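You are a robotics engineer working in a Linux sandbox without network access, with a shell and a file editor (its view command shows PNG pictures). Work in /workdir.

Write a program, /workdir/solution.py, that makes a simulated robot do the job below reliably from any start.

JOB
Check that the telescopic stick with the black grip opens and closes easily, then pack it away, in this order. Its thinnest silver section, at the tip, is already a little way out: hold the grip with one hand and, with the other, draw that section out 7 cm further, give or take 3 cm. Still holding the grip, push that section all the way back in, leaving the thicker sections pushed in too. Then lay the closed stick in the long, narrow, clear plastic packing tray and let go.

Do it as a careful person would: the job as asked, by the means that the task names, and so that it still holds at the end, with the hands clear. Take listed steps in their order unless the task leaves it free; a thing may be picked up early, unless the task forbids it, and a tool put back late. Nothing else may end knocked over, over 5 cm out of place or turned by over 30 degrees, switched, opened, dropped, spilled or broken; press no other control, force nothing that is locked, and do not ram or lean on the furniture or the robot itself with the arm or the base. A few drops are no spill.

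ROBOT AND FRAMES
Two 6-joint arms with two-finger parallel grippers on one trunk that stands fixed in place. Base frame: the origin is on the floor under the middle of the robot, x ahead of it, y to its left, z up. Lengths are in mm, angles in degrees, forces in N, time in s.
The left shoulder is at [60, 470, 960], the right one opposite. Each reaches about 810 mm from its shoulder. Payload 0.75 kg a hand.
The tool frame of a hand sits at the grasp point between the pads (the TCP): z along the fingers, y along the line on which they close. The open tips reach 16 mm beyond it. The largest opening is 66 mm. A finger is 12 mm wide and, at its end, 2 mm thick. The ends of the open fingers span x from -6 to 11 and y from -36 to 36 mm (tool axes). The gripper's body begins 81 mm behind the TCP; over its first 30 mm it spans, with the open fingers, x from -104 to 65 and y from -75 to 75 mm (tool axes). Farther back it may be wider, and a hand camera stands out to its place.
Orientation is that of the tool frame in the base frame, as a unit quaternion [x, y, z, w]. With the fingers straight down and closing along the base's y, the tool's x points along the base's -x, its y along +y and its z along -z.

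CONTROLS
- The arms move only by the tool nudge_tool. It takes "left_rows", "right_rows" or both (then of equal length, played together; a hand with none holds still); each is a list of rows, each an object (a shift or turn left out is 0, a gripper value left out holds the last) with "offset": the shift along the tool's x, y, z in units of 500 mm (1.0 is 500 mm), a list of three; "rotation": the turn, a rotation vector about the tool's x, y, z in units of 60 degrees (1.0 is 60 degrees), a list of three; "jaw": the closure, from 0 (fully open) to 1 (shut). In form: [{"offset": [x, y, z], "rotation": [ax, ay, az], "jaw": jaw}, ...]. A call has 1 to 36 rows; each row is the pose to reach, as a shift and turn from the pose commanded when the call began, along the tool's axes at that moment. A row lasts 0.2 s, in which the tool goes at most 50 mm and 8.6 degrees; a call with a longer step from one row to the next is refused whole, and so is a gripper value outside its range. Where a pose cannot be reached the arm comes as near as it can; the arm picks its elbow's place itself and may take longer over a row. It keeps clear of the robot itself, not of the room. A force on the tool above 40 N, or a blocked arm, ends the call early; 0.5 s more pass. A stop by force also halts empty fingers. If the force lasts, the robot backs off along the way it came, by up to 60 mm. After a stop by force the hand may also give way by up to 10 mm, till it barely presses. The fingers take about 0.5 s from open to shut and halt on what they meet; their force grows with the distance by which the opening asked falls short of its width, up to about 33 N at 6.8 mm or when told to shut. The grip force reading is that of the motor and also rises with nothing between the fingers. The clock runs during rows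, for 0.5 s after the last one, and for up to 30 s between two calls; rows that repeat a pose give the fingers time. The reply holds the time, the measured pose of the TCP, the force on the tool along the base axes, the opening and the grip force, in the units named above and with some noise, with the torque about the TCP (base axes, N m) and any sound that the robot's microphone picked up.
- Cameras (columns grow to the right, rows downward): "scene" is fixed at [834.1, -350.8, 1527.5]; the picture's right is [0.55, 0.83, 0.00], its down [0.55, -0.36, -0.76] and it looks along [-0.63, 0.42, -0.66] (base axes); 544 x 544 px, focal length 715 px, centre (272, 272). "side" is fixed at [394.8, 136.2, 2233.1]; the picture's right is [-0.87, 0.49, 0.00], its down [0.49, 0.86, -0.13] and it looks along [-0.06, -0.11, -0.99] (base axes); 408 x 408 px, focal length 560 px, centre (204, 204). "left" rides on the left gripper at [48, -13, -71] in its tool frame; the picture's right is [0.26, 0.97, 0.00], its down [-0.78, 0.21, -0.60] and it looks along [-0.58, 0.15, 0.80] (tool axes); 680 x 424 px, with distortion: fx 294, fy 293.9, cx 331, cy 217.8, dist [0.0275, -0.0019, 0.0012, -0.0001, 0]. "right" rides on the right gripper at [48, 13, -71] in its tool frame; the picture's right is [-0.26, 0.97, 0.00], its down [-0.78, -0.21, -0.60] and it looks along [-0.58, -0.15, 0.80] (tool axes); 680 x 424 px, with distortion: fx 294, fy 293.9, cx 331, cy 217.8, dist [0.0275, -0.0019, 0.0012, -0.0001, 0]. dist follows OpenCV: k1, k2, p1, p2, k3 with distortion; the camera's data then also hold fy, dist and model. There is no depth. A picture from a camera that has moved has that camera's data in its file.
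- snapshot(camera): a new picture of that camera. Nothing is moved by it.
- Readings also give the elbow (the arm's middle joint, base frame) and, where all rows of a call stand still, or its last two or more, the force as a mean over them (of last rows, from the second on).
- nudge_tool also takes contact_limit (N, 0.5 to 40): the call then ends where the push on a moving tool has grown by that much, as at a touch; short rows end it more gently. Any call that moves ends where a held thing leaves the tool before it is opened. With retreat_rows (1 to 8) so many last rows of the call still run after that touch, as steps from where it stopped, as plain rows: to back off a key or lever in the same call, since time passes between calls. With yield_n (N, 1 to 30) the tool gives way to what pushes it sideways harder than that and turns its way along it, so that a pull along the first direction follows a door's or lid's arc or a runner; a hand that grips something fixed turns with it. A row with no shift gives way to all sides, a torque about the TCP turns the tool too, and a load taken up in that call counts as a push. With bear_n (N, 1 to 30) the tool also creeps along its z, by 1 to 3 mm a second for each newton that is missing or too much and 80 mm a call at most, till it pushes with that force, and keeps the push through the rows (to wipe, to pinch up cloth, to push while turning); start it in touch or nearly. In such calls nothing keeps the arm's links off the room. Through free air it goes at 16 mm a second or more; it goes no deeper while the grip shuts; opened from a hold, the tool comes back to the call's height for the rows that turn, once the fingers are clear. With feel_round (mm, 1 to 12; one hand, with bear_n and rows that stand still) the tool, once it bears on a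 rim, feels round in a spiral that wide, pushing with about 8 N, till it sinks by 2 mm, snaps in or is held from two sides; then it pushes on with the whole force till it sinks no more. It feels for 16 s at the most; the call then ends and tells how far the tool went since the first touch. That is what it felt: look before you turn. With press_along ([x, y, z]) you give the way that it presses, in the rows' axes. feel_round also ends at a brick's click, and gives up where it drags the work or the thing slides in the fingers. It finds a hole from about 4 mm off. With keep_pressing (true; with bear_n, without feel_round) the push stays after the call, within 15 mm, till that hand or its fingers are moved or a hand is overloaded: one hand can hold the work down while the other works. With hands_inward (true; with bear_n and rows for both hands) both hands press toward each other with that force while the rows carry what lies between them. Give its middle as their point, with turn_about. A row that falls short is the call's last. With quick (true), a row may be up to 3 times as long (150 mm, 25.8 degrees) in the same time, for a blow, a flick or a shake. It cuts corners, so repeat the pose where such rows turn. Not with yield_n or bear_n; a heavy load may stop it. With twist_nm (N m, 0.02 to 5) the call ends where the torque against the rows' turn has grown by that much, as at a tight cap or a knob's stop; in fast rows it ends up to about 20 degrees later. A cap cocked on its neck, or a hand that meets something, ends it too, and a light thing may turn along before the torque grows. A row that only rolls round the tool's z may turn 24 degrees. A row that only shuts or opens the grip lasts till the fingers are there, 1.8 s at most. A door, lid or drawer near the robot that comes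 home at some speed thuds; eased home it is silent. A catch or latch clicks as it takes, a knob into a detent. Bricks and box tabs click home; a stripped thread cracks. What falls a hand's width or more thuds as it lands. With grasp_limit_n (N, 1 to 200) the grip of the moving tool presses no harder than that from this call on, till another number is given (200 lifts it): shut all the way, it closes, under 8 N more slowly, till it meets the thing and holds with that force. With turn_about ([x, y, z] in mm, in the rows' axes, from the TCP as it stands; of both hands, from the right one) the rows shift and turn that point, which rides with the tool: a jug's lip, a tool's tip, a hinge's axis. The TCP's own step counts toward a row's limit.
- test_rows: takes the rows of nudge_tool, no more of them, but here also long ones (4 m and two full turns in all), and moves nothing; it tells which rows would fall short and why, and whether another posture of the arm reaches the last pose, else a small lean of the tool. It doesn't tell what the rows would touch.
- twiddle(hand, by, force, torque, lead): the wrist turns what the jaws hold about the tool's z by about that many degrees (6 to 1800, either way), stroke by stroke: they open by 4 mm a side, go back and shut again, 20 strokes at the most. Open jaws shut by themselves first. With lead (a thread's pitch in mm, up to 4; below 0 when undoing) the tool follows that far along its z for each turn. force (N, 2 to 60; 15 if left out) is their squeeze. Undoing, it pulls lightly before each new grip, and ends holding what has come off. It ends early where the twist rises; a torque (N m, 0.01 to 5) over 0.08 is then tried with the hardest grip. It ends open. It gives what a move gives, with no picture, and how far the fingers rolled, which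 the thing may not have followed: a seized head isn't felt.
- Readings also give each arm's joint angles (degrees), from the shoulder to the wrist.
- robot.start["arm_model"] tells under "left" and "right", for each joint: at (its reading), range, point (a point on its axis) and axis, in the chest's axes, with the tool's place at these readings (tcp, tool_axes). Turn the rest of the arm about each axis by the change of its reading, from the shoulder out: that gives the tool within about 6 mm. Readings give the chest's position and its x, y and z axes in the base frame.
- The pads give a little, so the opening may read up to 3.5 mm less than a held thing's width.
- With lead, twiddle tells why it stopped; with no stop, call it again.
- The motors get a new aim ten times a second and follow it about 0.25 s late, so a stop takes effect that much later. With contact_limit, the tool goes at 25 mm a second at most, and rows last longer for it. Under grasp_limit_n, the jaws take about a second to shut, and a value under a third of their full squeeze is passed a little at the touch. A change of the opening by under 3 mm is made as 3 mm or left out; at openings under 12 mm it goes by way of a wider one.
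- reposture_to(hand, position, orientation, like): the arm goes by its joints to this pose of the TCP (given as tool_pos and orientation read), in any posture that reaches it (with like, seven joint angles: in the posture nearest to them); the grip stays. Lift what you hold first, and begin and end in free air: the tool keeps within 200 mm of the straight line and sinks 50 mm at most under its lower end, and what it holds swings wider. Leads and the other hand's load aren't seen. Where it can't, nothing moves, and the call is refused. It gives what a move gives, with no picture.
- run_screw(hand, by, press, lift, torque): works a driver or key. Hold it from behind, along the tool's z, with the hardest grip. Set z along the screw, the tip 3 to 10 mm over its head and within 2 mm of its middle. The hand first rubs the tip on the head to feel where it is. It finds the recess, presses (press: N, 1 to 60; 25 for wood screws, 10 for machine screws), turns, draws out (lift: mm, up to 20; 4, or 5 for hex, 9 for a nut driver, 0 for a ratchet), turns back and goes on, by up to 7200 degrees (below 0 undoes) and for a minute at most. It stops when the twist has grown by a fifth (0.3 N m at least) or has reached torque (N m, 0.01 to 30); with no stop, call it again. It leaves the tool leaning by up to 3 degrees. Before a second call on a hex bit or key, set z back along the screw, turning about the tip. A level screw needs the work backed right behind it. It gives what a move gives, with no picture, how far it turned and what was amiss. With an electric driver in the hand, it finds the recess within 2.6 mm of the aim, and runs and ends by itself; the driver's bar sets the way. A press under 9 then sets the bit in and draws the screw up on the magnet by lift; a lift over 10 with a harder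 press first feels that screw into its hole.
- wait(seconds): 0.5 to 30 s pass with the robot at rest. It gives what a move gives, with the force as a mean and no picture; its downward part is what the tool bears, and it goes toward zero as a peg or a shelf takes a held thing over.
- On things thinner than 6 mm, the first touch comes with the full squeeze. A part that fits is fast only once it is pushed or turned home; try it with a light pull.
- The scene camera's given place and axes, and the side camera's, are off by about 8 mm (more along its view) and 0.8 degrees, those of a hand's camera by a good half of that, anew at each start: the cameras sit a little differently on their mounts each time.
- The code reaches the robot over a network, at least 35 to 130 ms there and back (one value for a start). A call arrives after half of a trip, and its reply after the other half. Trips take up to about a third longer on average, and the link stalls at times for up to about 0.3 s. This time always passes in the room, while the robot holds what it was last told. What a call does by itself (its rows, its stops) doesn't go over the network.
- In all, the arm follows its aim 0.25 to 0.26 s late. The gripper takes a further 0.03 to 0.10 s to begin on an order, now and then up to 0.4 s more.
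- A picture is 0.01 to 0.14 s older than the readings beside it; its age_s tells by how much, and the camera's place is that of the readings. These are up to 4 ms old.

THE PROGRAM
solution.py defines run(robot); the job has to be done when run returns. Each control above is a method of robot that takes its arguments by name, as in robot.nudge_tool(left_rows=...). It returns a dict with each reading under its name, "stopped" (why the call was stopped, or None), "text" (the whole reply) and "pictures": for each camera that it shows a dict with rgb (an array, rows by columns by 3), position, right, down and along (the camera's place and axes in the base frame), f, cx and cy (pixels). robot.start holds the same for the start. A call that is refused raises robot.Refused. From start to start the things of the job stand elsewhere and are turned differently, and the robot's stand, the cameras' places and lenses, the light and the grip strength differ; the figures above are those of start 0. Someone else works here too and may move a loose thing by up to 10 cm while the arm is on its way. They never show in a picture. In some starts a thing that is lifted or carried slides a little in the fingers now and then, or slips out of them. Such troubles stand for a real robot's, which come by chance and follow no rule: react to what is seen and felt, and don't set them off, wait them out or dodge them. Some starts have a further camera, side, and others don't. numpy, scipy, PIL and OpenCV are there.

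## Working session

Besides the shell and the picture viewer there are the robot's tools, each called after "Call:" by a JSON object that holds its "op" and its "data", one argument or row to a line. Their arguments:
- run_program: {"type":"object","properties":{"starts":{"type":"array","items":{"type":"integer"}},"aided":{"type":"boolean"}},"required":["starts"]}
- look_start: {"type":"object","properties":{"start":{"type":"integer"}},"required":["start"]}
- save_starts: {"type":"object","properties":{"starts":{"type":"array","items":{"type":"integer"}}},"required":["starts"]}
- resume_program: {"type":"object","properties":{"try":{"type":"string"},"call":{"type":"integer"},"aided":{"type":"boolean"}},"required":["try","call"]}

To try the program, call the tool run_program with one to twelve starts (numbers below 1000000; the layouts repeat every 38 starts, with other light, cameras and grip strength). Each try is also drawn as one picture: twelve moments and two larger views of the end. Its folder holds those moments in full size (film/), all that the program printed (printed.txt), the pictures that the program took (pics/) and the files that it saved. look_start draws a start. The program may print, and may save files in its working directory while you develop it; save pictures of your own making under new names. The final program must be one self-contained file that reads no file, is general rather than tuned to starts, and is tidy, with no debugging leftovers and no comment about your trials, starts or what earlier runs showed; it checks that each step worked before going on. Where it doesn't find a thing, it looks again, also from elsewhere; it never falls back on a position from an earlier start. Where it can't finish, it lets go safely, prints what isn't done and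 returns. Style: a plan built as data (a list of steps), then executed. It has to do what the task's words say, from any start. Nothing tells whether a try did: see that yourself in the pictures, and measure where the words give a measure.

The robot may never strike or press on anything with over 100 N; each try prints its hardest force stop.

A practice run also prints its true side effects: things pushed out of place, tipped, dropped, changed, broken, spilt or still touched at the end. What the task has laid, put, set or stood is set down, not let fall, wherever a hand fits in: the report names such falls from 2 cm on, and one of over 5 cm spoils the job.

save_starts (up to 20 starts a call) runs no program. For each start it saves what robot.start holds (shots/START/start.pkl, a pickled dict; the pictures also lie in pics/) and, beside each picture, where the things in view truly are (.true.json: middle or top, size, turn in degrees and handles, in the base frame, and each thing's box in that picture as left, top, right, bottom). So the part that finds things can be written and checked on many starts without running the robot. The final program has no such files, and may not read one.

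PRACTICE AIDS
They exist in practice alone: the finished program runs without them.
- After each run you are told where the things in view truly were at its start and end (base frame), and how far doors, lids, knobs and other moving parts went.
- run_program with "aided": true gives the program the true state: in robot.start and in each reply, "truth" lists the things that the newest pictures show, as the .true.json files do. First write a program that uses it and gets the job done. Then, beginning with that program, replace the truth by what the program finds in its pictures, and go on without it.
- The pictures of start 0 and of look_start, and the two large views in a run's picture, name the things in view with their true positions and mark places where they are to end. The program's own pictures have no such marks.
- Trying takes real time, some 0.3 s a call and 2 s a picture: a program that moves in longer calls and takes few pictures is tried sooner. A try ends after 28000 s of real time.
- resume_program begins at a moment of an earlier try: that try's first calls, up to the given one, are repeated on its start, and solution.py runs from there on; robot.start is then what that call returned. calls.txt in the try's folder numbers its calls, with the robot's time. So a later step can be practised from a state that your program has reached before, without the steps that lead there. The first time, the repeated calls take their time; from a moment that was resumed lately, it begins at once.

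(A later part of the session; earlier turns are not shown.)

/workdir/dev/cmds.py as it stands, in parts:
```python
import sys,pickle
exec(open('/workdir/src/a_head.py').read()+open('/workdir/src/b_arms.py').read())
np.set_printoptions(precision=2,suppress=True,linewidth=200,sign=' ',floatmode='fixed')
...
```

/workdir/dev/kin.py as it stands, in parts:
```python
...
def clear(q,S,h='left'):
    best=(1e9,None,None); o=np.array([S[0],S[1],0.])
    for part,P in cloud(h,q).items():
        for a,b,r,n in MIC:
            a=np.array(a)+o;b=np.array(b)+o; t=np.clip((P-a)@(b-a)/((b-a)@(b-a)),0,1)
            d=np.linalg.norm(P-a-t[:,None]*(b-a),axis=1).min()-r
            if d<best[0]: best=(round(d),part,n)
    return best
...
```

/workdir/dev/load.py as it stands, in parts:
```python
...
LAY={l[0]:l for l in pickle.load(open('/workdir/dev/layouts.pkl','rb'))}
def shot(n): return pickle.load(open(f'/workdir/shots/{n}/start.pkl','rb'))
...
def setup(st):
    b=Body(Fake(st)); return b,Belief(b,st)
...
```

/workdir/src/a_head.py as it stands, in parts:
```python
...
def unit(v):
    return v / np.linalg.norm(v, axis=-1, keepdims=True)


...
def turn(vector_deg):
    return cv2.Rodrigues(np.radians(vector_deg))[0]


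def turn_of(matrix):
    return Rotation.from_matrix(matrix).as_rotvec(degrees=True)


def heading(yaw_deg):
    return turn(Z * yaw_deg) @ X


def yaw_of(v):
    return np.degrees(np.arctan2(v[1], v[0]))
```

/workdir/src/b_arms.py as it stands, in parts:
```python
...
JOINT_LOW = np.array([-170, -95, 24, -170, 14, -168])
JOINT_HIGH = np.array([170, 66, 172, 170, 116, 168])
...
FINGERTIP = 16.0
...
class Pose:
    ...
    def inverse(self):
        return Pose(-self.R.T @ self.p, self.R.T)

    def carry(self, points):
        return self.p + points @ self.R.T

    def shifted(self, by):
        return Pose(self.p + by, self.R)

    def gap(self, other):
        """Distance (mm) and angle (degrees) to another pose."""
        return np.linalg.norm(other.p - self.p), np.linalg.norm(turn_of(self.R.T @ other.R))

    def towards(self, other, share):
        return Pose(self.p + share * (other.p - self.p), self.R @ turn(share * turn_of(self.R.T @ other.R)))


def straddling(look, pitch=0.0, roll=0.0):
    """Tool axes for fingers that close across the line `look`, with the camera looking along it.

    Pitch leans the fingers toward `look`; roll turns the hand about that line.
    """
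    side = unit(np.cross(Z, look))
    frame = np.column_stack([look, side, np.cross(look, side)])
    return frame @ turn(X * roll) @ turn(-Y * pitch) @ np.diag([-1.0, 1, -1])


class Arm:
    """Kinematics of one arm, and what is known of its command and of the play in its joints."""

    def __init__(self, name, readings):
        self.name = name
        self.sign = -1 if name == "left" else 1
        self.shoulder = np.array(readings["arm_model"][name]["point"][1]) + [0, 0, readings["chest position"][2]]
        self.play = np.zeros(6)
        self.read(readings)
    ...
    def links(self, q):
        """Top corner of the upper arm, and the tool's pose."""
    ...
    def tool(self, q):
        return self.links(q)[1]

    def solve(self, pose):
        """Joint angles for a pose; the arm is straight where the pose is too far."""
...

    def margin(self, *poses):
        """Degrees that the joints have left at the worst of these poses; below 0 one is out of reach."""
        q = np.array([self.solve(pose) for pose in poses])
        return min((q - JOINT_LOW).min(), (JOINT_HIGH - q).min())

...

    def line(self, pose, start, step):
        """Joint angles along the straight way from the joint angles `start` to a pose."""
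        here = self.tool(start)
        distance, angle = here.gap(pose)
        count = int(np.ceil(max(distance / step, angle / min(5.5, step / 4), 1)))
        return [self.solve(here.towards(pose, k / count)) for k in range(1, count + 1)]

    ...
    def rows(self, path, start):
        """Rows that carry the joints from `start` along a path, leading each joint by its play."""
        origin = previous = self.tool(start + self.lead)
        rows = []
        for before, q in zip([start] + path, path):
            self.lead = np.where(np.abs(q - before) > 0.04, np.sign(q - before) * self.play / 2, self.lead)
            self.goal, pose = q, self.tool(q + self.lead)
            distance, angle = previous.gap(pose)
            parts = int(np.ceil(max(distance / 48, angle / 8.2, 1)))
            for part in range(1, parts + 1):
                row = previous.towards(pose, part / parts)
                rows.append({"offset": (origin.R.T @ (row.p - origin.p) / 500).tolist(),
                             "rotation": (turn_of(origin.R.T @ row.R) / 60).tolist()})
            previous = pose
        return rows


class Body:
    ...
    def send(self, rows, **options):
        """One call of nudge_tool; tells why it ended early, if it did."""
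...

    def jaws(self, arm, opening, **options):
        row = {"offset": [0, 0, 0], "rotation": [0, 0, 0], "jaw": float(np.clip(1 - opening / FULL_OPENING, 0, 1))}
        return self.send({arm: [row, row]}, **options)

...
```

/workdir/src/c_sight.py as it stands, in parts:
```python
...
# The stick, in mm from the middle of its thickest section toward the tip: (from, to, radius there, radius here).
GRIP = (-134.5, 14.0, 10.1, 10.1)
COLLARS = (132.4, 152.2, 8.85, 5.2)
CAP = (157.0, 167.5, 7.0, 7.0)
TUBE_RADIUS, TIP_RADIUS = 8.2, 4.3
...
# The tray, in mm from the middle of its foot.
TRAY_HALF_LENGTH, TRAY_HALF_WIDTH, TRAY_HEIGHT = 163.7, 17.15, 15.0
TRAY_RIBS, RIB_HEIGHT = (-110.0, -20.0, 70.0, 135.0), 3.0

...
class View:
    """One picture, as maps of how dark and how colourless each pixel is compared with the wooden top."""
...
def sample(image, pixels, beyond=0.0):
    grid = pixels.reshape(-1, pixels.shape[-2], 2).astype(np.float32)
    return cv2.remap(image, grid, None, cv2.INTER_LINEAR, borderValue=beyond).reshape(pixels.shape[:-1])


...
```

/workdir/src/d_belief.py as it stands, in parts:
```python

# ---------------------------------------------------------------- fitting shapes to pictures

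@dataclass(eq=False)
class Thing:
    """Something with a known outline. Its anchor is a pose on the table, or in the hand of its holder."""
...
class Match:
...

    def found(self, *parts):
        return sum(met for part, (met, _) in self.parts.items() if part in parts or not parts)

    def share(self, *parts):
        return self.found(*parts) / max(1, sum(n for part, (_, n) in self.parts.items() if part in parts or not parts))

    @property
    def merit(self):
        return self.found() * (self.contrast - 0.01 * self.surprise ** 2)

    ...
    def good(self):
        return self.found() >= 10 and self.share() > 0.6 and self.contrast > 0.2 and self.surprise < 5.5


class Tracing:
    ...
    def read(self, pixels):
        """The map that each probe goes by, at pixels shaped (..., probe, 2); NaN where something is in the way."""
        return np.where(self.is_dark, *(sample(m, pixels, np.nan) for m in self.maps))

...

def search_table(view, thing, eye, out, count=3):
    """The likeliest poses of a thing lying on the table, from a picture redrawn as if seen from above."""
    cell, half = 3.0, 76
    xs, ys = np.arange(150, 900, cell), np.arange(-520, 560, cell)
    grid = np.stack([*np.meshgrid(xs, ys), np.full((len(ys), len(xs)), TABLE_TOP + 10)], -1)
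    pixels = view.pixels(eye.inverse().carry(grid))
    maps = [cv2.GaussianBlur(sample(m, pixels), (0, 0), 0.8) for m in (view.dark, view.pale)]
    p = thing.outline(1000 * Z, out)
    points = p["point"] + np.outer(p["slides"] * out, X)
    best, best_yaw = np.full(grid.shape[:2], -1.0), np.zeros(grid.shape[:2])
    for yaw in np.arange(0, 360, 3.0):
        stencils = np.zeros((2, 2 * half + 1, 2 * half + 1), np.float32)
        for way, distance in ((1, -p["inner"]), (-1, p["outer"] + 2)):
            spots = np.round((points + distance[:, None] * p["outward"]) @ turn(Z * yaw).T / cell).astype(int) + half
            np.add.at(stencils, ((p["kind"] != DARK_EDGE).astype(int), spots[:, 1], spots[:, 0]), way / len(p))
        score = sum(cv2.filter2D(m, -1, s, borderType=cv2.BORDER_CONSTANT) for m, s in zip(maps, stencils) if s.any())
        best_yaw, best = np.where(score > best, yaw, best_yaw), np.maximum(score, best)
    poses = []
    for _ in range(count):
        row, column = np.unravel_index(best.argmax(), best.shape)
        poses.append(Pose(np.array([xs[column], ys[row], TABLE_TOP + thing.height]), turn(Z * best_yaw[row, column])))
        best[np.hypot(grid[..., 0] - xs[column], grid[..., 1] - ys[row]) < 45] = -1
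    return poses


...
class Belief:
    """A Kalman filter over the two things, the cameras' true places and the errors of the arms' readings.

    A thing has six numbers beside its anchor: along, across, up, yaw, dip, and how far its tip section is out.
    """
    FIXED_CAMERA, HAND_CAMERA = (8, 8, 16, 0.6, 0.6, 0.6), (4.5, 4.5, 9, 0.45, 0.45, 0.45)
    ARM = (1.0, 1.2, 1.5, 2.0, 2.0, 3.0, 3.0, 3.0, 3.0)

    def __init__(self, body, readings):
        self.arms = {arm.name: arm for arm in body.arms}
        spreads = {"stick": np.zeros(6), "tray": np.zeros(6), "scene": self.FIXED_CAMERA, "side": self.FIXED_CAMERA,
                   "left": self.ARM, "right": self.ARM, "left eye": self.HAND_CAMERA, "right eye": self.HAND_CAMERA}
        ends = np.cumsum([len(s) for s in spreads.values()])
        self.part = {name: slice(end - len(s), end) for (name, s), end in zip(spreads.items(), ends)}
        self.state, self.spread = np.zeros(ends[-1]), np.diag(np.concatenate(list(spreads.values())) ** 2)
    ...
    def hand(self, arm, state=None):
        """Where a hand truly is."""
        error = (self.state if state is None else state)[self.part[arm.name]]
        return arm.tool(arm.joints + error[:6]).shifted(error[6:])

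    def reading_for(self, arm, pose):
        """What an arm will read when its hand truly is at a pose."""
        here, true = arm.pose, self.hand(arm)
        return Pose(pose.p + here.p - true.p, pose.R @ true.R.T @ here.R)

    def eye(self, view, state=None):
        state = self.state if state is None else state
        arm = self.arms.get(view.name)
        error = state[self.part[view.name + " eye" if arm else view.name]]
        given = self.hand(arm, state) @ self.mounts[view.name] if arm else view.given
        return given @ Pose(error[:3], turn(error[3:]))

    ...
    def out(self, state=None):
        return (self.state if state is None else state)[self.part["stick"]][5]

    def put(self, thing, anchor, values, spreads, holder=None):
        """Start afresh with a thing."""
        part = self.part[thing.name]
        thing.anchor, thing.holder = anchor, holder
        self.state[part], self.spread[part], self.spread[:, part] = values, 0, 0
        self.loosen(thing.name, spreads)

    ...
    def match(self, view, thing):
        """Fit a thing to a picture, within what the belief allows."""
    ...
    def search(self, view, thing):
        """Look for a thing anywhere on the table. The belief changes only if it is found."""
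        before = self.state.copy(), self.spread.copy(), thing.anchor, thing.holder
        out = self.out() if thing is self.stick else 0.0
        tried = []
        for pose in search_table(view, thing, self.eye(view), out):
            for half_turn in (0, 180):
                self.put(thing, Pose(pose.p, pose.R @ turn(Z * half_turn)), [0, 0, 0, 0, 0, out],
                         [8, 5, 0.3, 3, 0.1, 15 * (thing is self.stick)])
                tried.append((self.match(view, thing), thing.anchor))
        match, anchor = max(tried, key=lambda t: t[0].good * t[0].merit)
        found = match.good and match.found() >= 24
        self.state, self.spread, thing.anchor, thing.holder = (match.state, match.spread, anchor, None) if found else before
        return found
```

View /tmp/m.png

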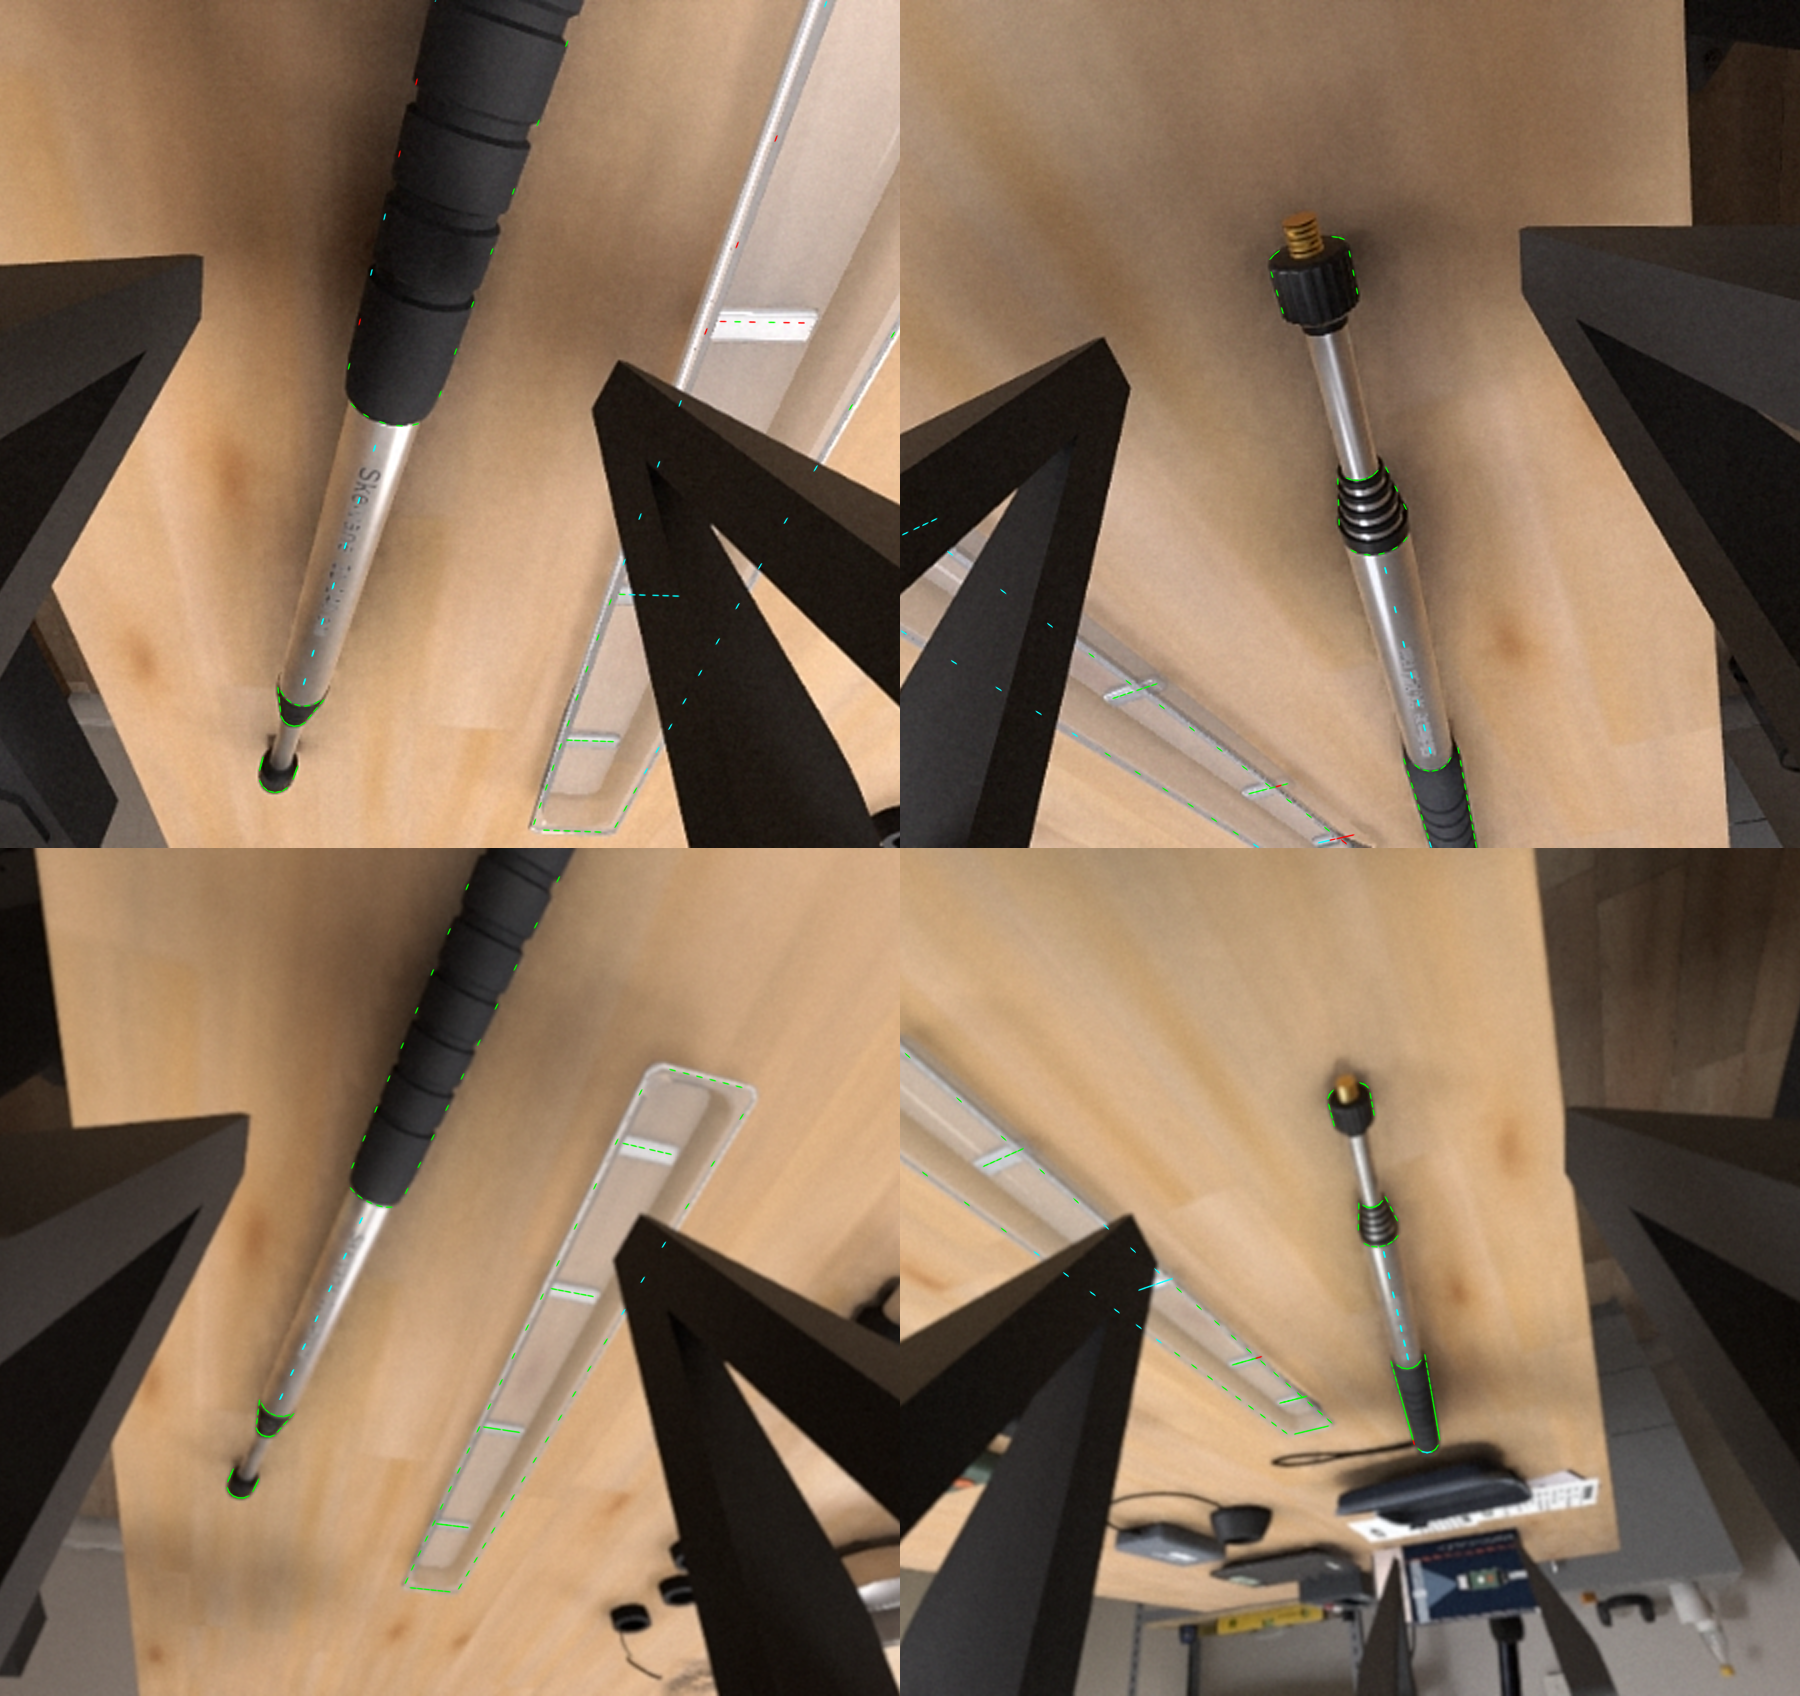

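```bash
cd /workdir && python3 - <<'E'
s=open('/workdir/src/c_sight.py').read()
s=s.replace("(-134.5, 14.0, 10.1, 10.1)","(-134.2, 13.4, 10.15, 10.15)").replace("(132.4, 152.2, 8.85, 5.2)","(132.6, 152.4, 8.85, 5.2)").replace("(157.0, 167.5, 7.0, 7.0)","(157.0, 167.8, 7.0, 7.0)")
s=s.replace("163.7, 17.15, 15.0","163.7, 17.2, 14.6").replace("135.0), 3.0","135.0), 2.7")
open('/workdir/src/c_sight.py','w').write(s)
s=open('/workdir/src/d_belief.py').read()
s=s.replace("ARM = (1.0, 1.2, 1.5, 2.0, 2.0, 3.0, 3.0, 3.0, 3.0)","ARM = (1.0, 1.2, 1.5, 2.0, 2.0, 4.0, 3.0, 3.0, 3.0)")
s=s.replace('''        here, true = arm.pose, self.hand(arm)
        return Pose(pose.p + here.p - true.p, pose.R @ true.R.T @ here.R)
''','''        error = self.state[self.part[arm.name]]
        return arm.tool(arm.solve(pose.shifted(-error[6:])) - error[:6])
''')
open('/workdir/src/d_belief.py','w').write(s)
E
python3 - <<'E'
exec(open('/workdir/dev/load.py').read())
seen={}
for n in LAY:
    S=np.array(LAY[n][1])*[1,1,0]
    for f in glob.glob(f'shots/{n}/pics/*.true.json'):
        for t in json.load(open(f))['things']:
            if 'size' in t and t['name'] not in seen: seen[t['name']]=(np.array(t['centre'])-S,t['size'],t.get('yaw'),t.get('foot_top_z'))
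for k,v in seen.items():
    if v[0][0]<400 and v[0][1]<400: print(k,*v)
st=shot(0); L=Arm('left',st); R=Arm('right',st)
for n,(_,S,T,yaw,_) in LAY.items():
    u=heading(yaw); u*=-np.sign(u[1]); row=[]
    for a,p in ((0,0),(40,10),(60,20),(90,25),(110,33)):
        ok=[r for r in range(-20,60,3) if L.margin(Pose(np.array([T[0],T[1],960])-u*(16+a),straddling(u,p,r*np.sign(straddling(u,0,10)[0,2]))))>3]
        row.append(max(0,min(ok)) if ok else '-')
    print(n,S[:2],T[:2],row)
print(straddling(-Y,0,10)[:,2])
E
```

```text
telescopic stick [  0.   0. 940.] [20.0, 20.0, 272.0] -79.0 [930.0, 950.0]
clear packing tray [  84. -133.  937.] [330.0, 36.0, 15.0] -84.0 [930.0, 944.0]
foam windscreen [-208.  244. 1300.] [74.0, 70.0, 82.0] 72.0 [1236.0, 1363.0]
quick start card [ 90. 222. 943.] [64.0, 56.0, 1.0] 95.0 [935.0, 950.0]
mirror tip [ 239. -313.  952.] [27.0, 26.0, 44.0] 68.0 [930.0, 974.0]
hook tip [ 239. -223.  960.] [27.0, 26.0, 59.0] 59.0 [930.0, 989.0]
small white plug [ 98. 233. 944.] [6.0, 11.0, 15.0] 95.0 [940.0, 948.0]
big white plug [ 93. 247. 941.] [8.0, 15.0, 20.0] 95.0 [936.0, 946.0]
inspection camera [224. -49. 943.] [26.0, 26.0, 78.0] 98.0 [930.0, 956.0]
zip case [ 48. 304. 940.] [83.0, 148.0, 19.0] 95.0 [930.0, 949.0]
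warranty card [-59. 367. 930.] [88.0, 50.0, 0.0] 107.0 [930.0, 930.0]
practice wall [  54. -848. 1080.] [270.0, 200.0, 300.0] 90.0 [930.0, 1230.0]
0 [406.0, 138.0] [490.0, 5.0] [28, 1, 0, 0, 0]
1 [406.0, 188.0] [551.0, -32.0] ['-', 28, 13, 0, 0]
2 [456.0, 88.0] [612.0, -89.0] ['-', '-', 49, 37, 28]
4 [456.0, 188.0] [626.0, 66.0] [43, 28, 19, 10, 4]
5 [456.0, 188.0] [605.0, 62.0] [37, 22, 16, 7, 4]
6 [456.0, 238.0] [571.0, 9.0] [43, 25, 13, 4, 0]
7 [456.0, 238.0] [588.0, 54.0] [46, 16, 1, 0, 0]
8 [456.0, 189.0] [542.0, 72.0] [19, 4, 0, 0, 0]
10 [456.0, 188.0] [610.0, 137.0] [25, 10, 4, 0, 0]
11 [456.0, 89.0] [572.0, -47.0] [52, 40, 31, 28, 25]
12 [406.0, 138.0] [566.0, -14.0] [49, 28, 16, 10, 1]
13 [456.0, 189.0] [591.0, 129.0] [22, 4, 0, 0, 0]
14 [456.0, 188.0] [602.0, 126.0] [22, 13, 7, 4, 1]
16 [456.0, 188.0] [579.0, 66.0] [34, 13, 0, 0, 0]
17 [506.0, 238.0] [609.0, 78.0] [34, 22, 16, 10, 4]
19 [456.0, 138.0] [598.0, 50.0] [40, 22, 13, 4, 0]
20 [456.0, 138.0] [602.0, 43.0] [40, 25, 16, 10, 4]
21 [456.0, 188.0] [556.0, 51.0] [31, 7, 0, 0, 0]
22 [506.0, 238.0] [653.0, 127.0] [40, 25, 16, 10, 4]
23 [456.0, 139.0] [565.0, -11.0] [52, 28, 13, 1, 0]
24 [456.0, 88.0] [534.0, 26.0] [31, 10, 0, 0, 0]
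25 [456.0, 138.0] [588.0, 27.0] [37, 28, 22, 19, 19]
26 [506.0, 188.0] [641.0, 14.0] ['-', 43, 34, 28, 22]
28 [356.0, 188.0] [482.0, 135.0] [0, 0, 0, 0, 0]
29 [506.0, 188.0] [672.0, 69.0] [58, 40, 31, 25, 22]
30 [456.0, 88.0] [584.0, 20.0] [46, 25, 13, 4, 0]
31 [456.0, 138.0] [593.0, -70.0] ['-', '-', 37, 16, 1]
32 [456.0, 138.0] [579.0, 5.0] ['-', 28, 10, 0, 0]
33 [506.0, 238.0] [638.0, 58.0] [52, 31, 22, 13, 7]
34 [456.0, 138.0] [558.0, 78.0] [22, 10, 1, 0, 0]
35 [406.0, 238.0] [510.0, 156.0] [0, 0, 0, 0, 0]
36 [456.0, 89.0] [602.0, 15.0] [58, 31, 16, 7, 0]
37 [456.0, 189.0] [575.0, 42.0] [37, 16, 4, 0, 0]
39 [406.0, 189.0] [551.0, -32.0] ['-', 28, 13, 0, 0]
[ 0.2  0.  -1. ]
```

```bash
cd /workdir && python3 - <<'E'
s=open('/workdir/src/d_belief.py').read()
s=s.replace('''    def found(self, *parts):
        return sum(met for part, (met, _) in self.parts.items() if part in parts or not parts)

    def share(self, *parts):
        return self.found(*parts) / max(1, sum(n for part, (_, n) in self.parts.items() if part in parts or not parts))
''','''    def found(self, *parts):
        return sum(met for part, (met, _) in self.parts.items() if part in parts or not parts)

    def in_sight(self, *parts):
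        return sum(seen for part, (_, seen) in self.parts.items() if part in parts or not parts)

    def share(self, *parts):
        return self.found(*parts) / max(1, self.in_sight(*parts))
''')
s=s.replace('''        return self.found() >= 10 and self.share() > 0.6 and self.contrast > 0.2 and self.surprise < 5.5
''','''        return (self.found() >= 10 and self.share() > 0.65 and self.contrast > 0.2 and self.surprise < 5.5
                and (self.in_sight(*CROSSWISE) < 8 or self.share(*CROSSWISE) > 0.5))

    @property
    def missing(self):
        """The thing should have been in plain sight."""
        return not self.good and self.in_sight() >= 24
''')
s=s.replace('''@dataclass(eq=False)
class Thing:''','''CROSSWISE = ("butt", "grip end", "collars", "cap", "ends", "ribs")


@dataclass(eq=False)
class Thing:''')
s=s.replace("found = match.good and match.found() >= 24","found = match.good and match.found() >= 28 and match.share() > 0.75 and match.found(*CROSSWISE) >= 10")
s=s.replace('''    def reading_for(self, arm, pose):
        """What an arm will read when its hand truly is at a pose."""
        error = self.state[self.part[arm.name]]
        return arm.tool(arm.solve(pose.shifted(-error[6:])) - error[:6])
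''','''    def joints_for(self, arm, pose):
        """What an arm's joints will read when its hand truly is at a pose."""
        error = self.state[self.part[arm.name]]
        return arm.solve(pose.shifted(-error[6:])) - error[:6]

    def reading_for(self, arm, pose):
        return arm.tool(self.joints_for(arm, pose))
''')
s=s.replace('''def search_table(view''','''def from_above(view, eye, xs, ys, height):
    """The pixels at which a level grid shows."""
    grid = np.stack([*np.meshgrid(xs, ys), np.full((len(ys), len(xs)), height)], -1)
    return view.pixels(eye.inverse().carry(grid))


def table_edge(view, eye, beside):
    """The x at which the wooden top ends, going from a point on it toward the robot."""
    xs = np.arange(beside[0], beside[0] - 300, -4.0)
    dark = sample(view.dark, from_above(view, eye, xs, beside[1] + np.arange(-300, 200, 4.0), TABLE_TOP), np.nan)
    wooden = (dark < 0.3).sum(0) / np.maximum(np.isfinite(dark).sum(0), 1)
    return xs[np.argmax(np.r_[wooden[5:] < 0.12, True]) + 4]


def search_table(view''')
s=s.replace('''    grid = np.stack([*np.meshgrid(xs, ys), np.full((len(ys), len(xs)), TABLE_TOP + 10)], -1)
    pixels = view.pixels(eye.inverse().carry(grid))
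    maps =''','''    pixels = from_above(view, eye, xs, ys, TABLE_TOP + 10)
    maps =''')
s=s.replace("np.full(grid.shape[:2], -1.0), np.zeros(grid.shape[:2])","np.full(pixels.shape[:2], -1.0), np.zeros(pixels.shape[:2])")
s=s.replace("np.hypot(grid[..., 0] - xs[column], grid[..., 1] - ys[row])","np.hypot(xs - xs[column], ys[:, None] - ys[row])")
open('/workdir/src/d_belief.py','w').write(s)
s=open('/workdir/src/b_arms.py').read()
i=s.index('    def margin(self'); j=s.index('    def line(self')
s=s[:i]+s[j:]
s=s.replace('''    def jaws(self, arm''','''    def relax(self, arm):
        """Bring the command back to where the arm stands, so that its motors no longer lean on the joints' friction."""
        here, arm.lead = arm.tool(arm.joints + arm.lead), np.zeros(6)
        return self.send({arm: [as_row(here, arm.pose)]})

    def jaws(self, arm''')
s=s.replace('''                row = previous.towards(pose, part / parts)
                rows.append({"offset": (origin.R.T @ (row.p - origin.p) / 500).tolist(),
                             "rotation": (turn_of(origin.R.T @ row.R) / 60).tolist()})
''','''                rows.append(as_row(origin, previous.towards(pose, part / parts)))
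''')
s=s.replace('''class Arm:''','''def as_row(origin, pose):
    move = origin.inverse() @ pose
    return {"offset": (move.p / 500).tolist(), "rotation": (turn_of(move.R) / 60).tolist()}


class Arm:''')
s=s.replace('''def straddling(look, pitch=0.0, roll=0.0):
    """Tool axes for fingers that close across the line `look`, with the camera looking along it.

    Pitch leans the fingers toward `look`; roll turns the hand about that line.
    """
    side = unit(np.cross(Z, look))
    frame = np.column_stack([look, side, np.cross(look, side)])
    return frame @ turn(X * roll) @ turn(-Y * pitch) @ np.diag([-1.0, 1, -1])
''','''def straddling(yaw, pitch):
    """Tool axes for fingers that close across a level line, with the camera looking and the fingers leaning along it."""
    return turn(Z * yaw) @ turn(-Y * pitch) @ np.diag([-1.0, 1, -1])
''')
open('/workdir/src/b_arms.py','w').write(s)
E
sed -i '/^UPRIGHT = /,+2d' src/d_belief.py
cat > src/e_planner.py <<'E'


# ---------------------------------------------------------------- choosing holds and places

BITE = 8.0              # how far the fingertips reach past the stick's axis
HOVER = 35.0
CARRY_HEIGHT = TABLE_TOP + 33
DRAW = 70.0
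CAP_STATION = 161.0
LOW_ELBOW = 1200.0      # a microphone hangs over the left shoulder: that arm works stretched, with its elbow low
RIGHTMOST_TIP = -330.0


def lying(x, y, yaw, height=TABLE_TOP + GRIP[2]):
    return Pose(np.array([x, y, height]), turn(Z * yaw))


def rolled(pose, roll):
    return Pose(pose.p, pose.R @ turn(X * roll))


@dataclass(frozen=True)
class Hold:
    """A hand across the stick: the left one looks toward the tip, the right one toward the butt."""
    arm: Arm
    station: float
    pitch: float

    def on(self, stick):
        """The hand's pose for a pose of the stick."""
        axes, lean = straddling(0 if self.arm.name == "left" else 180, self.pitch), np.radians(self.pitch)
        behind = FINGERTIP + (5.5 * abs(np.sin(lean)) - BITE) / np.cos(lean)
        return stick @ Pose(self.station * X - behind * axes[:, 2], axes)

    @property
    def nose(self):
        """How far the hand's body juts out along the stick, the way it looks."""
        lean = np.radians(self.pitch)
        return 104 * np.cos(lean) - (75 if self.pitch > 0 else 135) * np.sin(lean)


def cheapest(options, cost):
    """The option of least cost, with that cost; the cost is infinite where none will do."""
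    return min(((option, cost(option)) for option in options), key=lambda pair: pair[1], default=(None, np.inf))


class Planner:
    def __init__(self, body, belief):
        self.left, self.right, self.belief = body.left, body.right, belief
        self.table_edge = None

    def strain(self, arm, *poses):
        """A cost for postures near the joints' limits or with the left elbow high; infinite if out of reach."""
        joints = np.array([self.belief.joints_for(arm, pose) for pose in poses])
        margin = min((joints - JOINT_LOW).min(), (JOINT_HIGH - joints).min())
        if margin < 0:
            return np.inf
        elbow = max(arm.links(q)[0][2] for q in joints) if arm is self.left else 0
        return max(0.0, 8 - margin) + max(0.0, elbow - LOW_ELBOW)

    def gap_to_tray(self, points):
        inside = np.abs(self.belief.place(self.belief.tray).inverse().carry(np.atleast_2d(points))[:, :2])
        return np.linalg.norm(np.maximum(inside - [TRAY_HALF_LENGTH, TRAY_HALF_WIDTH], 0), axis=1).min()

    def stick_gap(self, stick):
        return self.gap_to_tray(stick.carry(np.outer(np.linspace(STICK_REAR, STICK_FRONT + self.belief.out(), 18), X)))

    def pick_cost(self, hold, stick):
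        hand = hold.on(stick)
        cramped = max(0.0, 34 - self.gap_to_tray(stick.carry(hold.station * X)))
        return self.strain(hold.arm, hand, hand.shifted(HOVER * Z)) + 3 * cramped

    def in_tray(self, above=0.0):
        """The pose of the closed stick in the tray, with its tip toward the robot's right."""
        tray = self.belief.place(self.belief.tray)
        along = -np.sign(tray.R[1, 0]) * tray.R[:, 0]
        middle = tray.p - along * (STICK_REAR + STICK_FRONT) / 2
        return lying(middle[0], middle[1], yaw_of(along), TABLE_TOP + RIB_HEIGHT + GRIP[2] + above)

    def roll_in_tray(self, hand_for):
        """The least roll about the stick with which the left hand gets it to the tray, and its cost."""
        low, high = self.in_tray(10), self.in_tray(25)
        return cheapest(range(-12, 49, 4), lambda roll: roll ** 2 / 25 + self.strain(
            self.left, hand_for(rolled(low, roll)), hand_for(rolled(high, roll))))

    def grips(self):
        """The left hand's holds on the grip that leave room for the other hand, each with its cost at the tray."""
        holds = [Hold(self.left, station, pitch) for station in range(0, -121, -15) for pitch in range(-8, 33, 8)]
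        return {hold: self.roll_in_tray(hold.on)[1] + 0.08 * abs(hold.station + 20) + hold.pitch ** 2 / 130
                for hold in holds if hold.station + hold.nose <= 80}

    def direct_grip(self, grips, stick):
        """The best hold on the stick as it lies, and what it costs beyond the best of all."""
        hold, cost = cheapest(grips, lambda hold: grips[hold] + self.pick_cost(hold, stick))
        return hold, cost - min(grips.values())

    def work_place(self, grips, stick):
        """A place between the table's edge and the tray where the left hand gets a good hold."""
        room = min(self.stick_gap(stick) - 3, 25)
        holds = sorted(grips, key=grips.get)[:3]

        def cost(place):
            if min(self.stick_gap(stick.towards(place, share)) for share in (0.25, 0.5, 0.75, 1)) < room:
                return np.inf
            return (min(grips[hold] + self.pick_cost(hold, place) for hold in holds) + 0.02 * stick.gap(place)[0]
                    + 0.3 * max(0.0, 50 - self.stick_gap(place)) + 0.05 * abs(place.p[0] - self.table_edge - 110)
                    + 0.2 * max(0.0, RIGHTMOST_TIP + STICK_FRONT + self.belief.out() - place.p[1]))

        return cheapest((lying(self.table_edge + inward, y, yaw) for inward in (70, 90, 110, 130, 150)
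                         for y in range(-190, 220, 12) for yaw in (-90, -100)), cost)

    def stroke(self, stick, place):
        """The hold that slides the stick farthest toward a place, and how far it gets."""
        holds = [Hold(self.right, station, pitch) for station in (30, 60, 90, 118) for pitch in (8, 20, 32)]
        holds += [Hold(self.left, station, pitch) for station in (-45, -20, 0, 30, 60, 90) for pitch in (-20, -10, 0)]
        distance = stick.gap(place)[0]

        def cost(option):
            hold, share = option
            return (self.pick_cost(hold, stick) + self.pick_cost(hold, stick.towards(place, share))
                    + 0.25 * (1 - share) * distance + 0.04 * abs(hold.station + 20) + hold.pitch ** 2 / 300)

        (hold, share), cost = cheapest(((hold, share) for hold in holds if np.isfinite(self.pick_cost(hold, stick))
                                        for share in np.linspace(0.1, 1, 19)), cost) if holds else None
        return hold, stick.towards(place, share)

    def presenting(self, grip, hand_for, stick, farthest):
        """Where to hold the stick out, and the right hand's pitch, so that it gets to the cap all the way."""
        def cost(option):
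            place, pitch = option
            shut, drawn = Hold(self.right, CAP_STATION, pitch), Hold(self.right, CAP_STATION + farthest, pitch)
            if grip.station + grip.nose + shut.nose + 25 > CAP_STATION:
                return np.inf
            return (self.strain(self.left, hand_for(place)) + 0.03 * stick.gap(place)[0] + 0.1 * stick.gap(place)[1]
                    + self.strain(self.right, shut.on(place), shut.on(place).shifted(HOVER * Z), drawn.on(place))
                    + 0.2 * max(0.0, RIGHTMOST_TIP - drawn.on(place).p[1]) + 0.1 * pitch)

        places = [lying(self.table_edge + inward, stick.p[1] + aside, -90, CARRY_HEIGHT)
                  for inward in range(90, 220, 25) for aside in range(-120, 100, 20)]
        return cheapest(((place, pitch) for place in places for pitch in (16, 24, 32)), cost)

    def watching(self):
        """A pose from which the right hand's camera sees the end of the tray that the tip goes to."""
        stick = self.in_tray()
        end, along = stick.carry(STICK_FRONT * X), yaw_of(-stick.R[:, 0])

        def pose(option):
            aside, back, pitch = option
            return Pose(end - back * heading(along + aside) + 65 * Z, straddling(along + aside, pitch))

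        option, cost = cheapest(((aside, back, pitch) for aside in range(-70, 21, 10) for back in (45, 75, 105, 150, 200)
                                 for pitch in (15, 28)),
                                lambda o: self.strain(self.right, pose(o)) + 0.2 * abs(o[0]) + 0.15 * o[1] + 0.1 * o[2]
                                + 0.2 * max(0.0, RIGHTMOST_TIP - pose(o).p[1]))
        return pose(option) if np.isfinite(cost) else None
E
python3 - <<'E'
s=open('/workdir/src/e_planner.py').read()
s=s.replace('''        (hold, share), cost = cheapest(((hold, share) for hold in holds if np.isfinite(self.pick_cost(hold, stick))
                                        for share in np.linspace(0.1, 1, 19)), cost) if holds else None
        return hold, stick.towards(place, share)
''','''        option, cost = cheapest(((hold, share) for hold in holds if np.isfinite(self.pick_cost(hold, stick))
                                 for share in np.linspace(0.1, 1, 19)), cost)
        return (option[0], stick.towards(place, option[1])) if np.isfinite(cost) else None
''')
open('/workdir/src/e_planner.py','w').write(s)
E
cat > dev/plans.py <<'E'
exec(open('/workdir/dev/load.py').read())
sys.path.insert(0,'/workdir/dev'); import kin
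def one(n,dS=(0,0),dT=(0,0)):
    _,S0,T,yaw,_=LAY[n]; st=shot(n); b,bel=setup(st); pl=Planner(b,bel); t=time.time()
    v=View('scene',st['pictures']['scene']); pl.table_edge=table_edge(v,bel.eye(v),np.array(S0))
    bel.put(bel.tray,lying(T[0]+dT[0],T[1]+dT[1],yaw,930),0,np.zeros(6)); stick=lying(S0[0]+dS[0],S0[1]+dS[1],-101); bel.state[5]=35
    mic=lambda *ps: min(kin.clear(bel.joints_for(b.left,p),S0)[0] for p in ps)
    line=f'{n:2d} S{S0[0]:.0f},{S0[1]:.0f} edge{pl.table_edge-S0[0]:.0f}'; grips=pl.grips(); cl=[]
    for k in range(4):
        hold,extra=pl.direct_grip(grips,stick)
        if extra<10: break
        place,c=pl.work_place(grips,stick); s=pl.stroke(stick,place) if np.isfinite(c) else None
        if s is None: line+=' NOSTROKE'; break
        h,to=s; line+=f' [{h.arm.name[0]} {h.station},{h.pitch}->{to.p[0]-S0[0]:.0f},{to.p[1]:.0f}]'
        if h.arm is b.left: cl.append(mic(h.on(stick),h.on(stick).shifted(45*Z),h.on(to)))
        stick=to
    roll,c=pl.roll_in_tray(hold.on); (place,pitch),c2=pl.presenting(hold,hold.on,stick,105)
    cl+=[mic(hold.on(stick),hold.on(stick).shifted(45*Z)),mic(hold.on(place)),mic(hold.on(rolled(pl.in_tray(10),roll)),hold.on(rolled(pl.in_tray(60),roll)))]
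    w=pl.watching()
    print(line,f'grip {hold.station},{hold.pitch} x{extra:.0f} roll{roll} c{c:.0f} show {place.p[0]-S0[0]:.0f},{place.p[1]:.0f} p{pitch} c{c2:.0f} watch',w and (w.p[:2].round().tolist(),round(yaw_of(-w.R[:,0]))),'mic',cl,f'{time.time()-t:.0f}s')
if __name__=='__main__':
    for n in (map(int,sys.argv[1:]) if sys.argv[1:] else LAY): one(n)
E
python3 dev/plans.py
```

```text
 0 S406,138 edge-92 [r 90,20->-2,-22] grip -30,16 x0 roll0 c0 show -2,-22 p16 c2 watch ([511.0, -197.0], 96) mic [43, 43, 57] 1s
 1 S406,188 edge-104 [r 90,32->6,-70] grip -120,16 x0 roll4 c1 show 61,-50 p16 c4 watch ([572.0, -234.0], 96) mic [63, 59, 80] 1s
 2 S456,88 edge-92 [r 30,32->18,-34] grip -120,32 x0 roll28 c31 show 48,-54 p16 c4 watch ([605.0, -292.0], 88) mic [16, 22, 38] 1s
 4 S456,188 edge-92 [r 118,32->18,2] grip -105,24 x0 roll12 c6 show 48,-18 p16 c4 watch ([600.0, -127.0], 51) mic [47, 55, 51] 1s
 5 S456,188 edge-84 [r 118,32->26,14] grip -105,24 x0 roll8 c3 show 56,-6 p16 c4 watch ([583.0, -138.0], 68) mic [44, 52, 56] 1s
 6 S456,238 edge-104 [l -20,0->4,73] [r 30,32->6,2] grip -75,24 x0 roll8 c3 show 36,2 p16 c4 watch ([571.0, -194.0], 90) mic [40, 89, 88, 115] 1s
 7 S456,238 edge-120 [l -45,0->-8,37] grip -15,24 x6 roll12 c6 show 20,37 p16 c4 watch ([596.0, -136.0], 53) mic [32, 93, 98, 117] 1s
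 8 S456,189 edge-104 [r 118,32->6,38] grip -30,16 x0 roll4 c1 show 11,38 p16 c2 watch ([538.0, -131.0], 89) mic [66, 68, 76] 1s
10 S456,188 edge-88 [r 118,32->22,62] grip -30,24 x0 roll8 c3 show 52,42 p16 c4 watch ([569.0, -80.0], 52) mic [50, 69, 51] 1s
11 S456,89 edge-104 [r 30,32->6,-34] grip -120,24 x0 roll24 c25 show 36,-54 p16 c4 watch ([519.0, -243.0], 75) mic [22, 32, 33] 1s
12 S406,138 edge-116 [r 90,20->-6,-94] grip -105,24 x0 roll8 c3 show 74,-54 p16 c5 watch ([555.0, -217.0], 87) mic [37, 29, 38] 1s
13 S456,189 edge-108 [r 118,32->2,50] grip -30,16 x0 roll4 c1 show 7,30 p16 c4 watch ([573.0, -91.0], 58) mic [64, 72, 65] 1s
14 S456,188 edge-112 [r 118,32->-2,38] grip -45,16 x0 roll12 c6 show 3,18 p16 c4 watch ([559.0, -68.0], 54) mic [61, 67, 59] 1s
16 S456,188 edge-112 [r 118,32->-2,26] grip -60,16 x0 roll4 c1 show 3,6 p16 c4 watch ([584.0, -129.0], 60) mic [60, 65, 72] 1s
17 S506,238 edge-68 [l 0,-20->19,218] [l 0,0->36,200] grip -45,24 x4 roll16 c10 show 22,80 p32 c8 watch ([580.0, -121.0], 66) mic [104, 89, 61, 92, 105] 1s
19 S456,138 edge-100 [r 118,20->10,2] grip -75,24 x0 roll8 c3 show 40,2 p16 c4 watch ([590.0, -151.0], 72) mic [41, 41, 37] 1s
20 S456,138 edge-108 [r 118,20->2,-22] grip -90,24 x0 roll12 c6 show 32,-22 p16 c4 watch ([584.0, -159.0], 77) mic [43, 41, 35] 1s
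21 S456,188 edge-96 [r 118,32->14,26] grip -45,16 x0 roll4 c1 show 19,26 p16 c2 watch ([569.0, -149.0], 78) mic [67, 70, 80] 1s
22 S506,238 edge-128 [l 0,-20->-4,182] [l 0,0->-9,132] [r 118,32->-18,14] grip -120,24 x0 roll8 c3 show 12,-6 p16 c4 watch ([593.0, -105.0], 45) mic [104, 99, 89, 95, 78] 2s
23 S456,139 edge-100 [r 118,20->10,2] grip -105,16 x0 roll8 c3 show 40,2 p16 c4 watch ([576.0, -214.0], 93) mic [40, 40, 54] 1s
24 S456,88 edge-92 [l -45,0->-2,42] grip -30,16 x2 roll8 c3 show -2,22 p16 c3 watch ([545.0, -177.0], 93) mic [34, 34, 42, 45] 1s
25 S456,138 edge-100 [r 118,20->10,-10] grip -105,24 x0 roll20 c16 show 40,-30 p16 c4 watch ([535.0, -169.0], 75) mic [36, 42, 34] 1s
26 S506,188 edge-84 [l 0,0->10,162] [l -45,0->19,140] grip -120,24 x8 roll24 c23 show 31,40 p24 c7 watch ([612.0, -185.0], 66) mic [71, 70, 27, 61, 85] 1s
28 S356,188 edge-124 [r 60,32->-14,-10] grip -30,0 x0 roll-4 c1 show -9,-10 p32 c4 watch ([461.0, -67.0], 84) mic [93, 96, 53] 1s
29 S506,188 edge-104 [l 0,0->10,157] [l -45,0->17,138] grip -105,24 x9 roll24 c24 show 36,38 p24 c7 watch ([620.0, -180.0], 60) mic [71, 72, 32, 66, 77] 1s
30 S456,88 edge-100 [r 30,32->10,2] grip -75,24 x0 roll8 c3 show 40,2 p16 c4 watch ([583.0, -182.0], 82) mic [26, 26, 31] 1s
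31 S456,138 edge-80 [r 118,20->30,-58] grip -105,32 x0 roll4 c1 show 35,-58 p16 c2 watch ([615.0, -267.0], 73) mic [39, 41, 63] 1s
32 S456,138 edge-116 [r 118,20->-6,-10] grip -75,24 x0 roll4 c1 show 24,-10 p16 c4 watch ([598.0, -192.0], 72) mic [40, 40, 48] 1s
33 S506,238 edge-100 [l 0,-20->28,227] grip -120,32 x10 roll8 c3 show 15,107 p32 c37 watch ([605.0, -160.0], 54) mic [104, 27, 49, 85] 1s
34 S456,138 edge-116 [r 118,20->-6,38] grip -30,16 x0 roll8 c3 show -1,18 p16 c4 watch ([540.0, -124.0], 85) mic [46, 52, 48] 1s
35 S406,238 edge-116 [r 118,32->-6,50] grip -45,-8 x0 roll-4 c1 show -1,50 p32 c4 watch ([525.0, -38.0], 63) mic [114, 117, 85] 1s
36 S456,89 edge-104 [r 30,32->6,-10] grip -90,24 x0 roll8 c3 show 36,-10 p16 c4 watch ([600.0, -183.0], 66) mic [23, 22, 30] 1s
37 S456,189 edge-104 [r 118,32->6,14] grip -90,16 x0 roll4 c1 show 36,14 p16 c4 watch ([574.0, -159.0], 74) mic [56, 56, 74] 1s
39 S406,189 edge-92 [r 90,32->18,-58] grip -120,16 x0 roll4 c1 show 48,-58 p16 c4 watch ([572.0, -234.0], 96) mic [61, 57, 81] 1s
```

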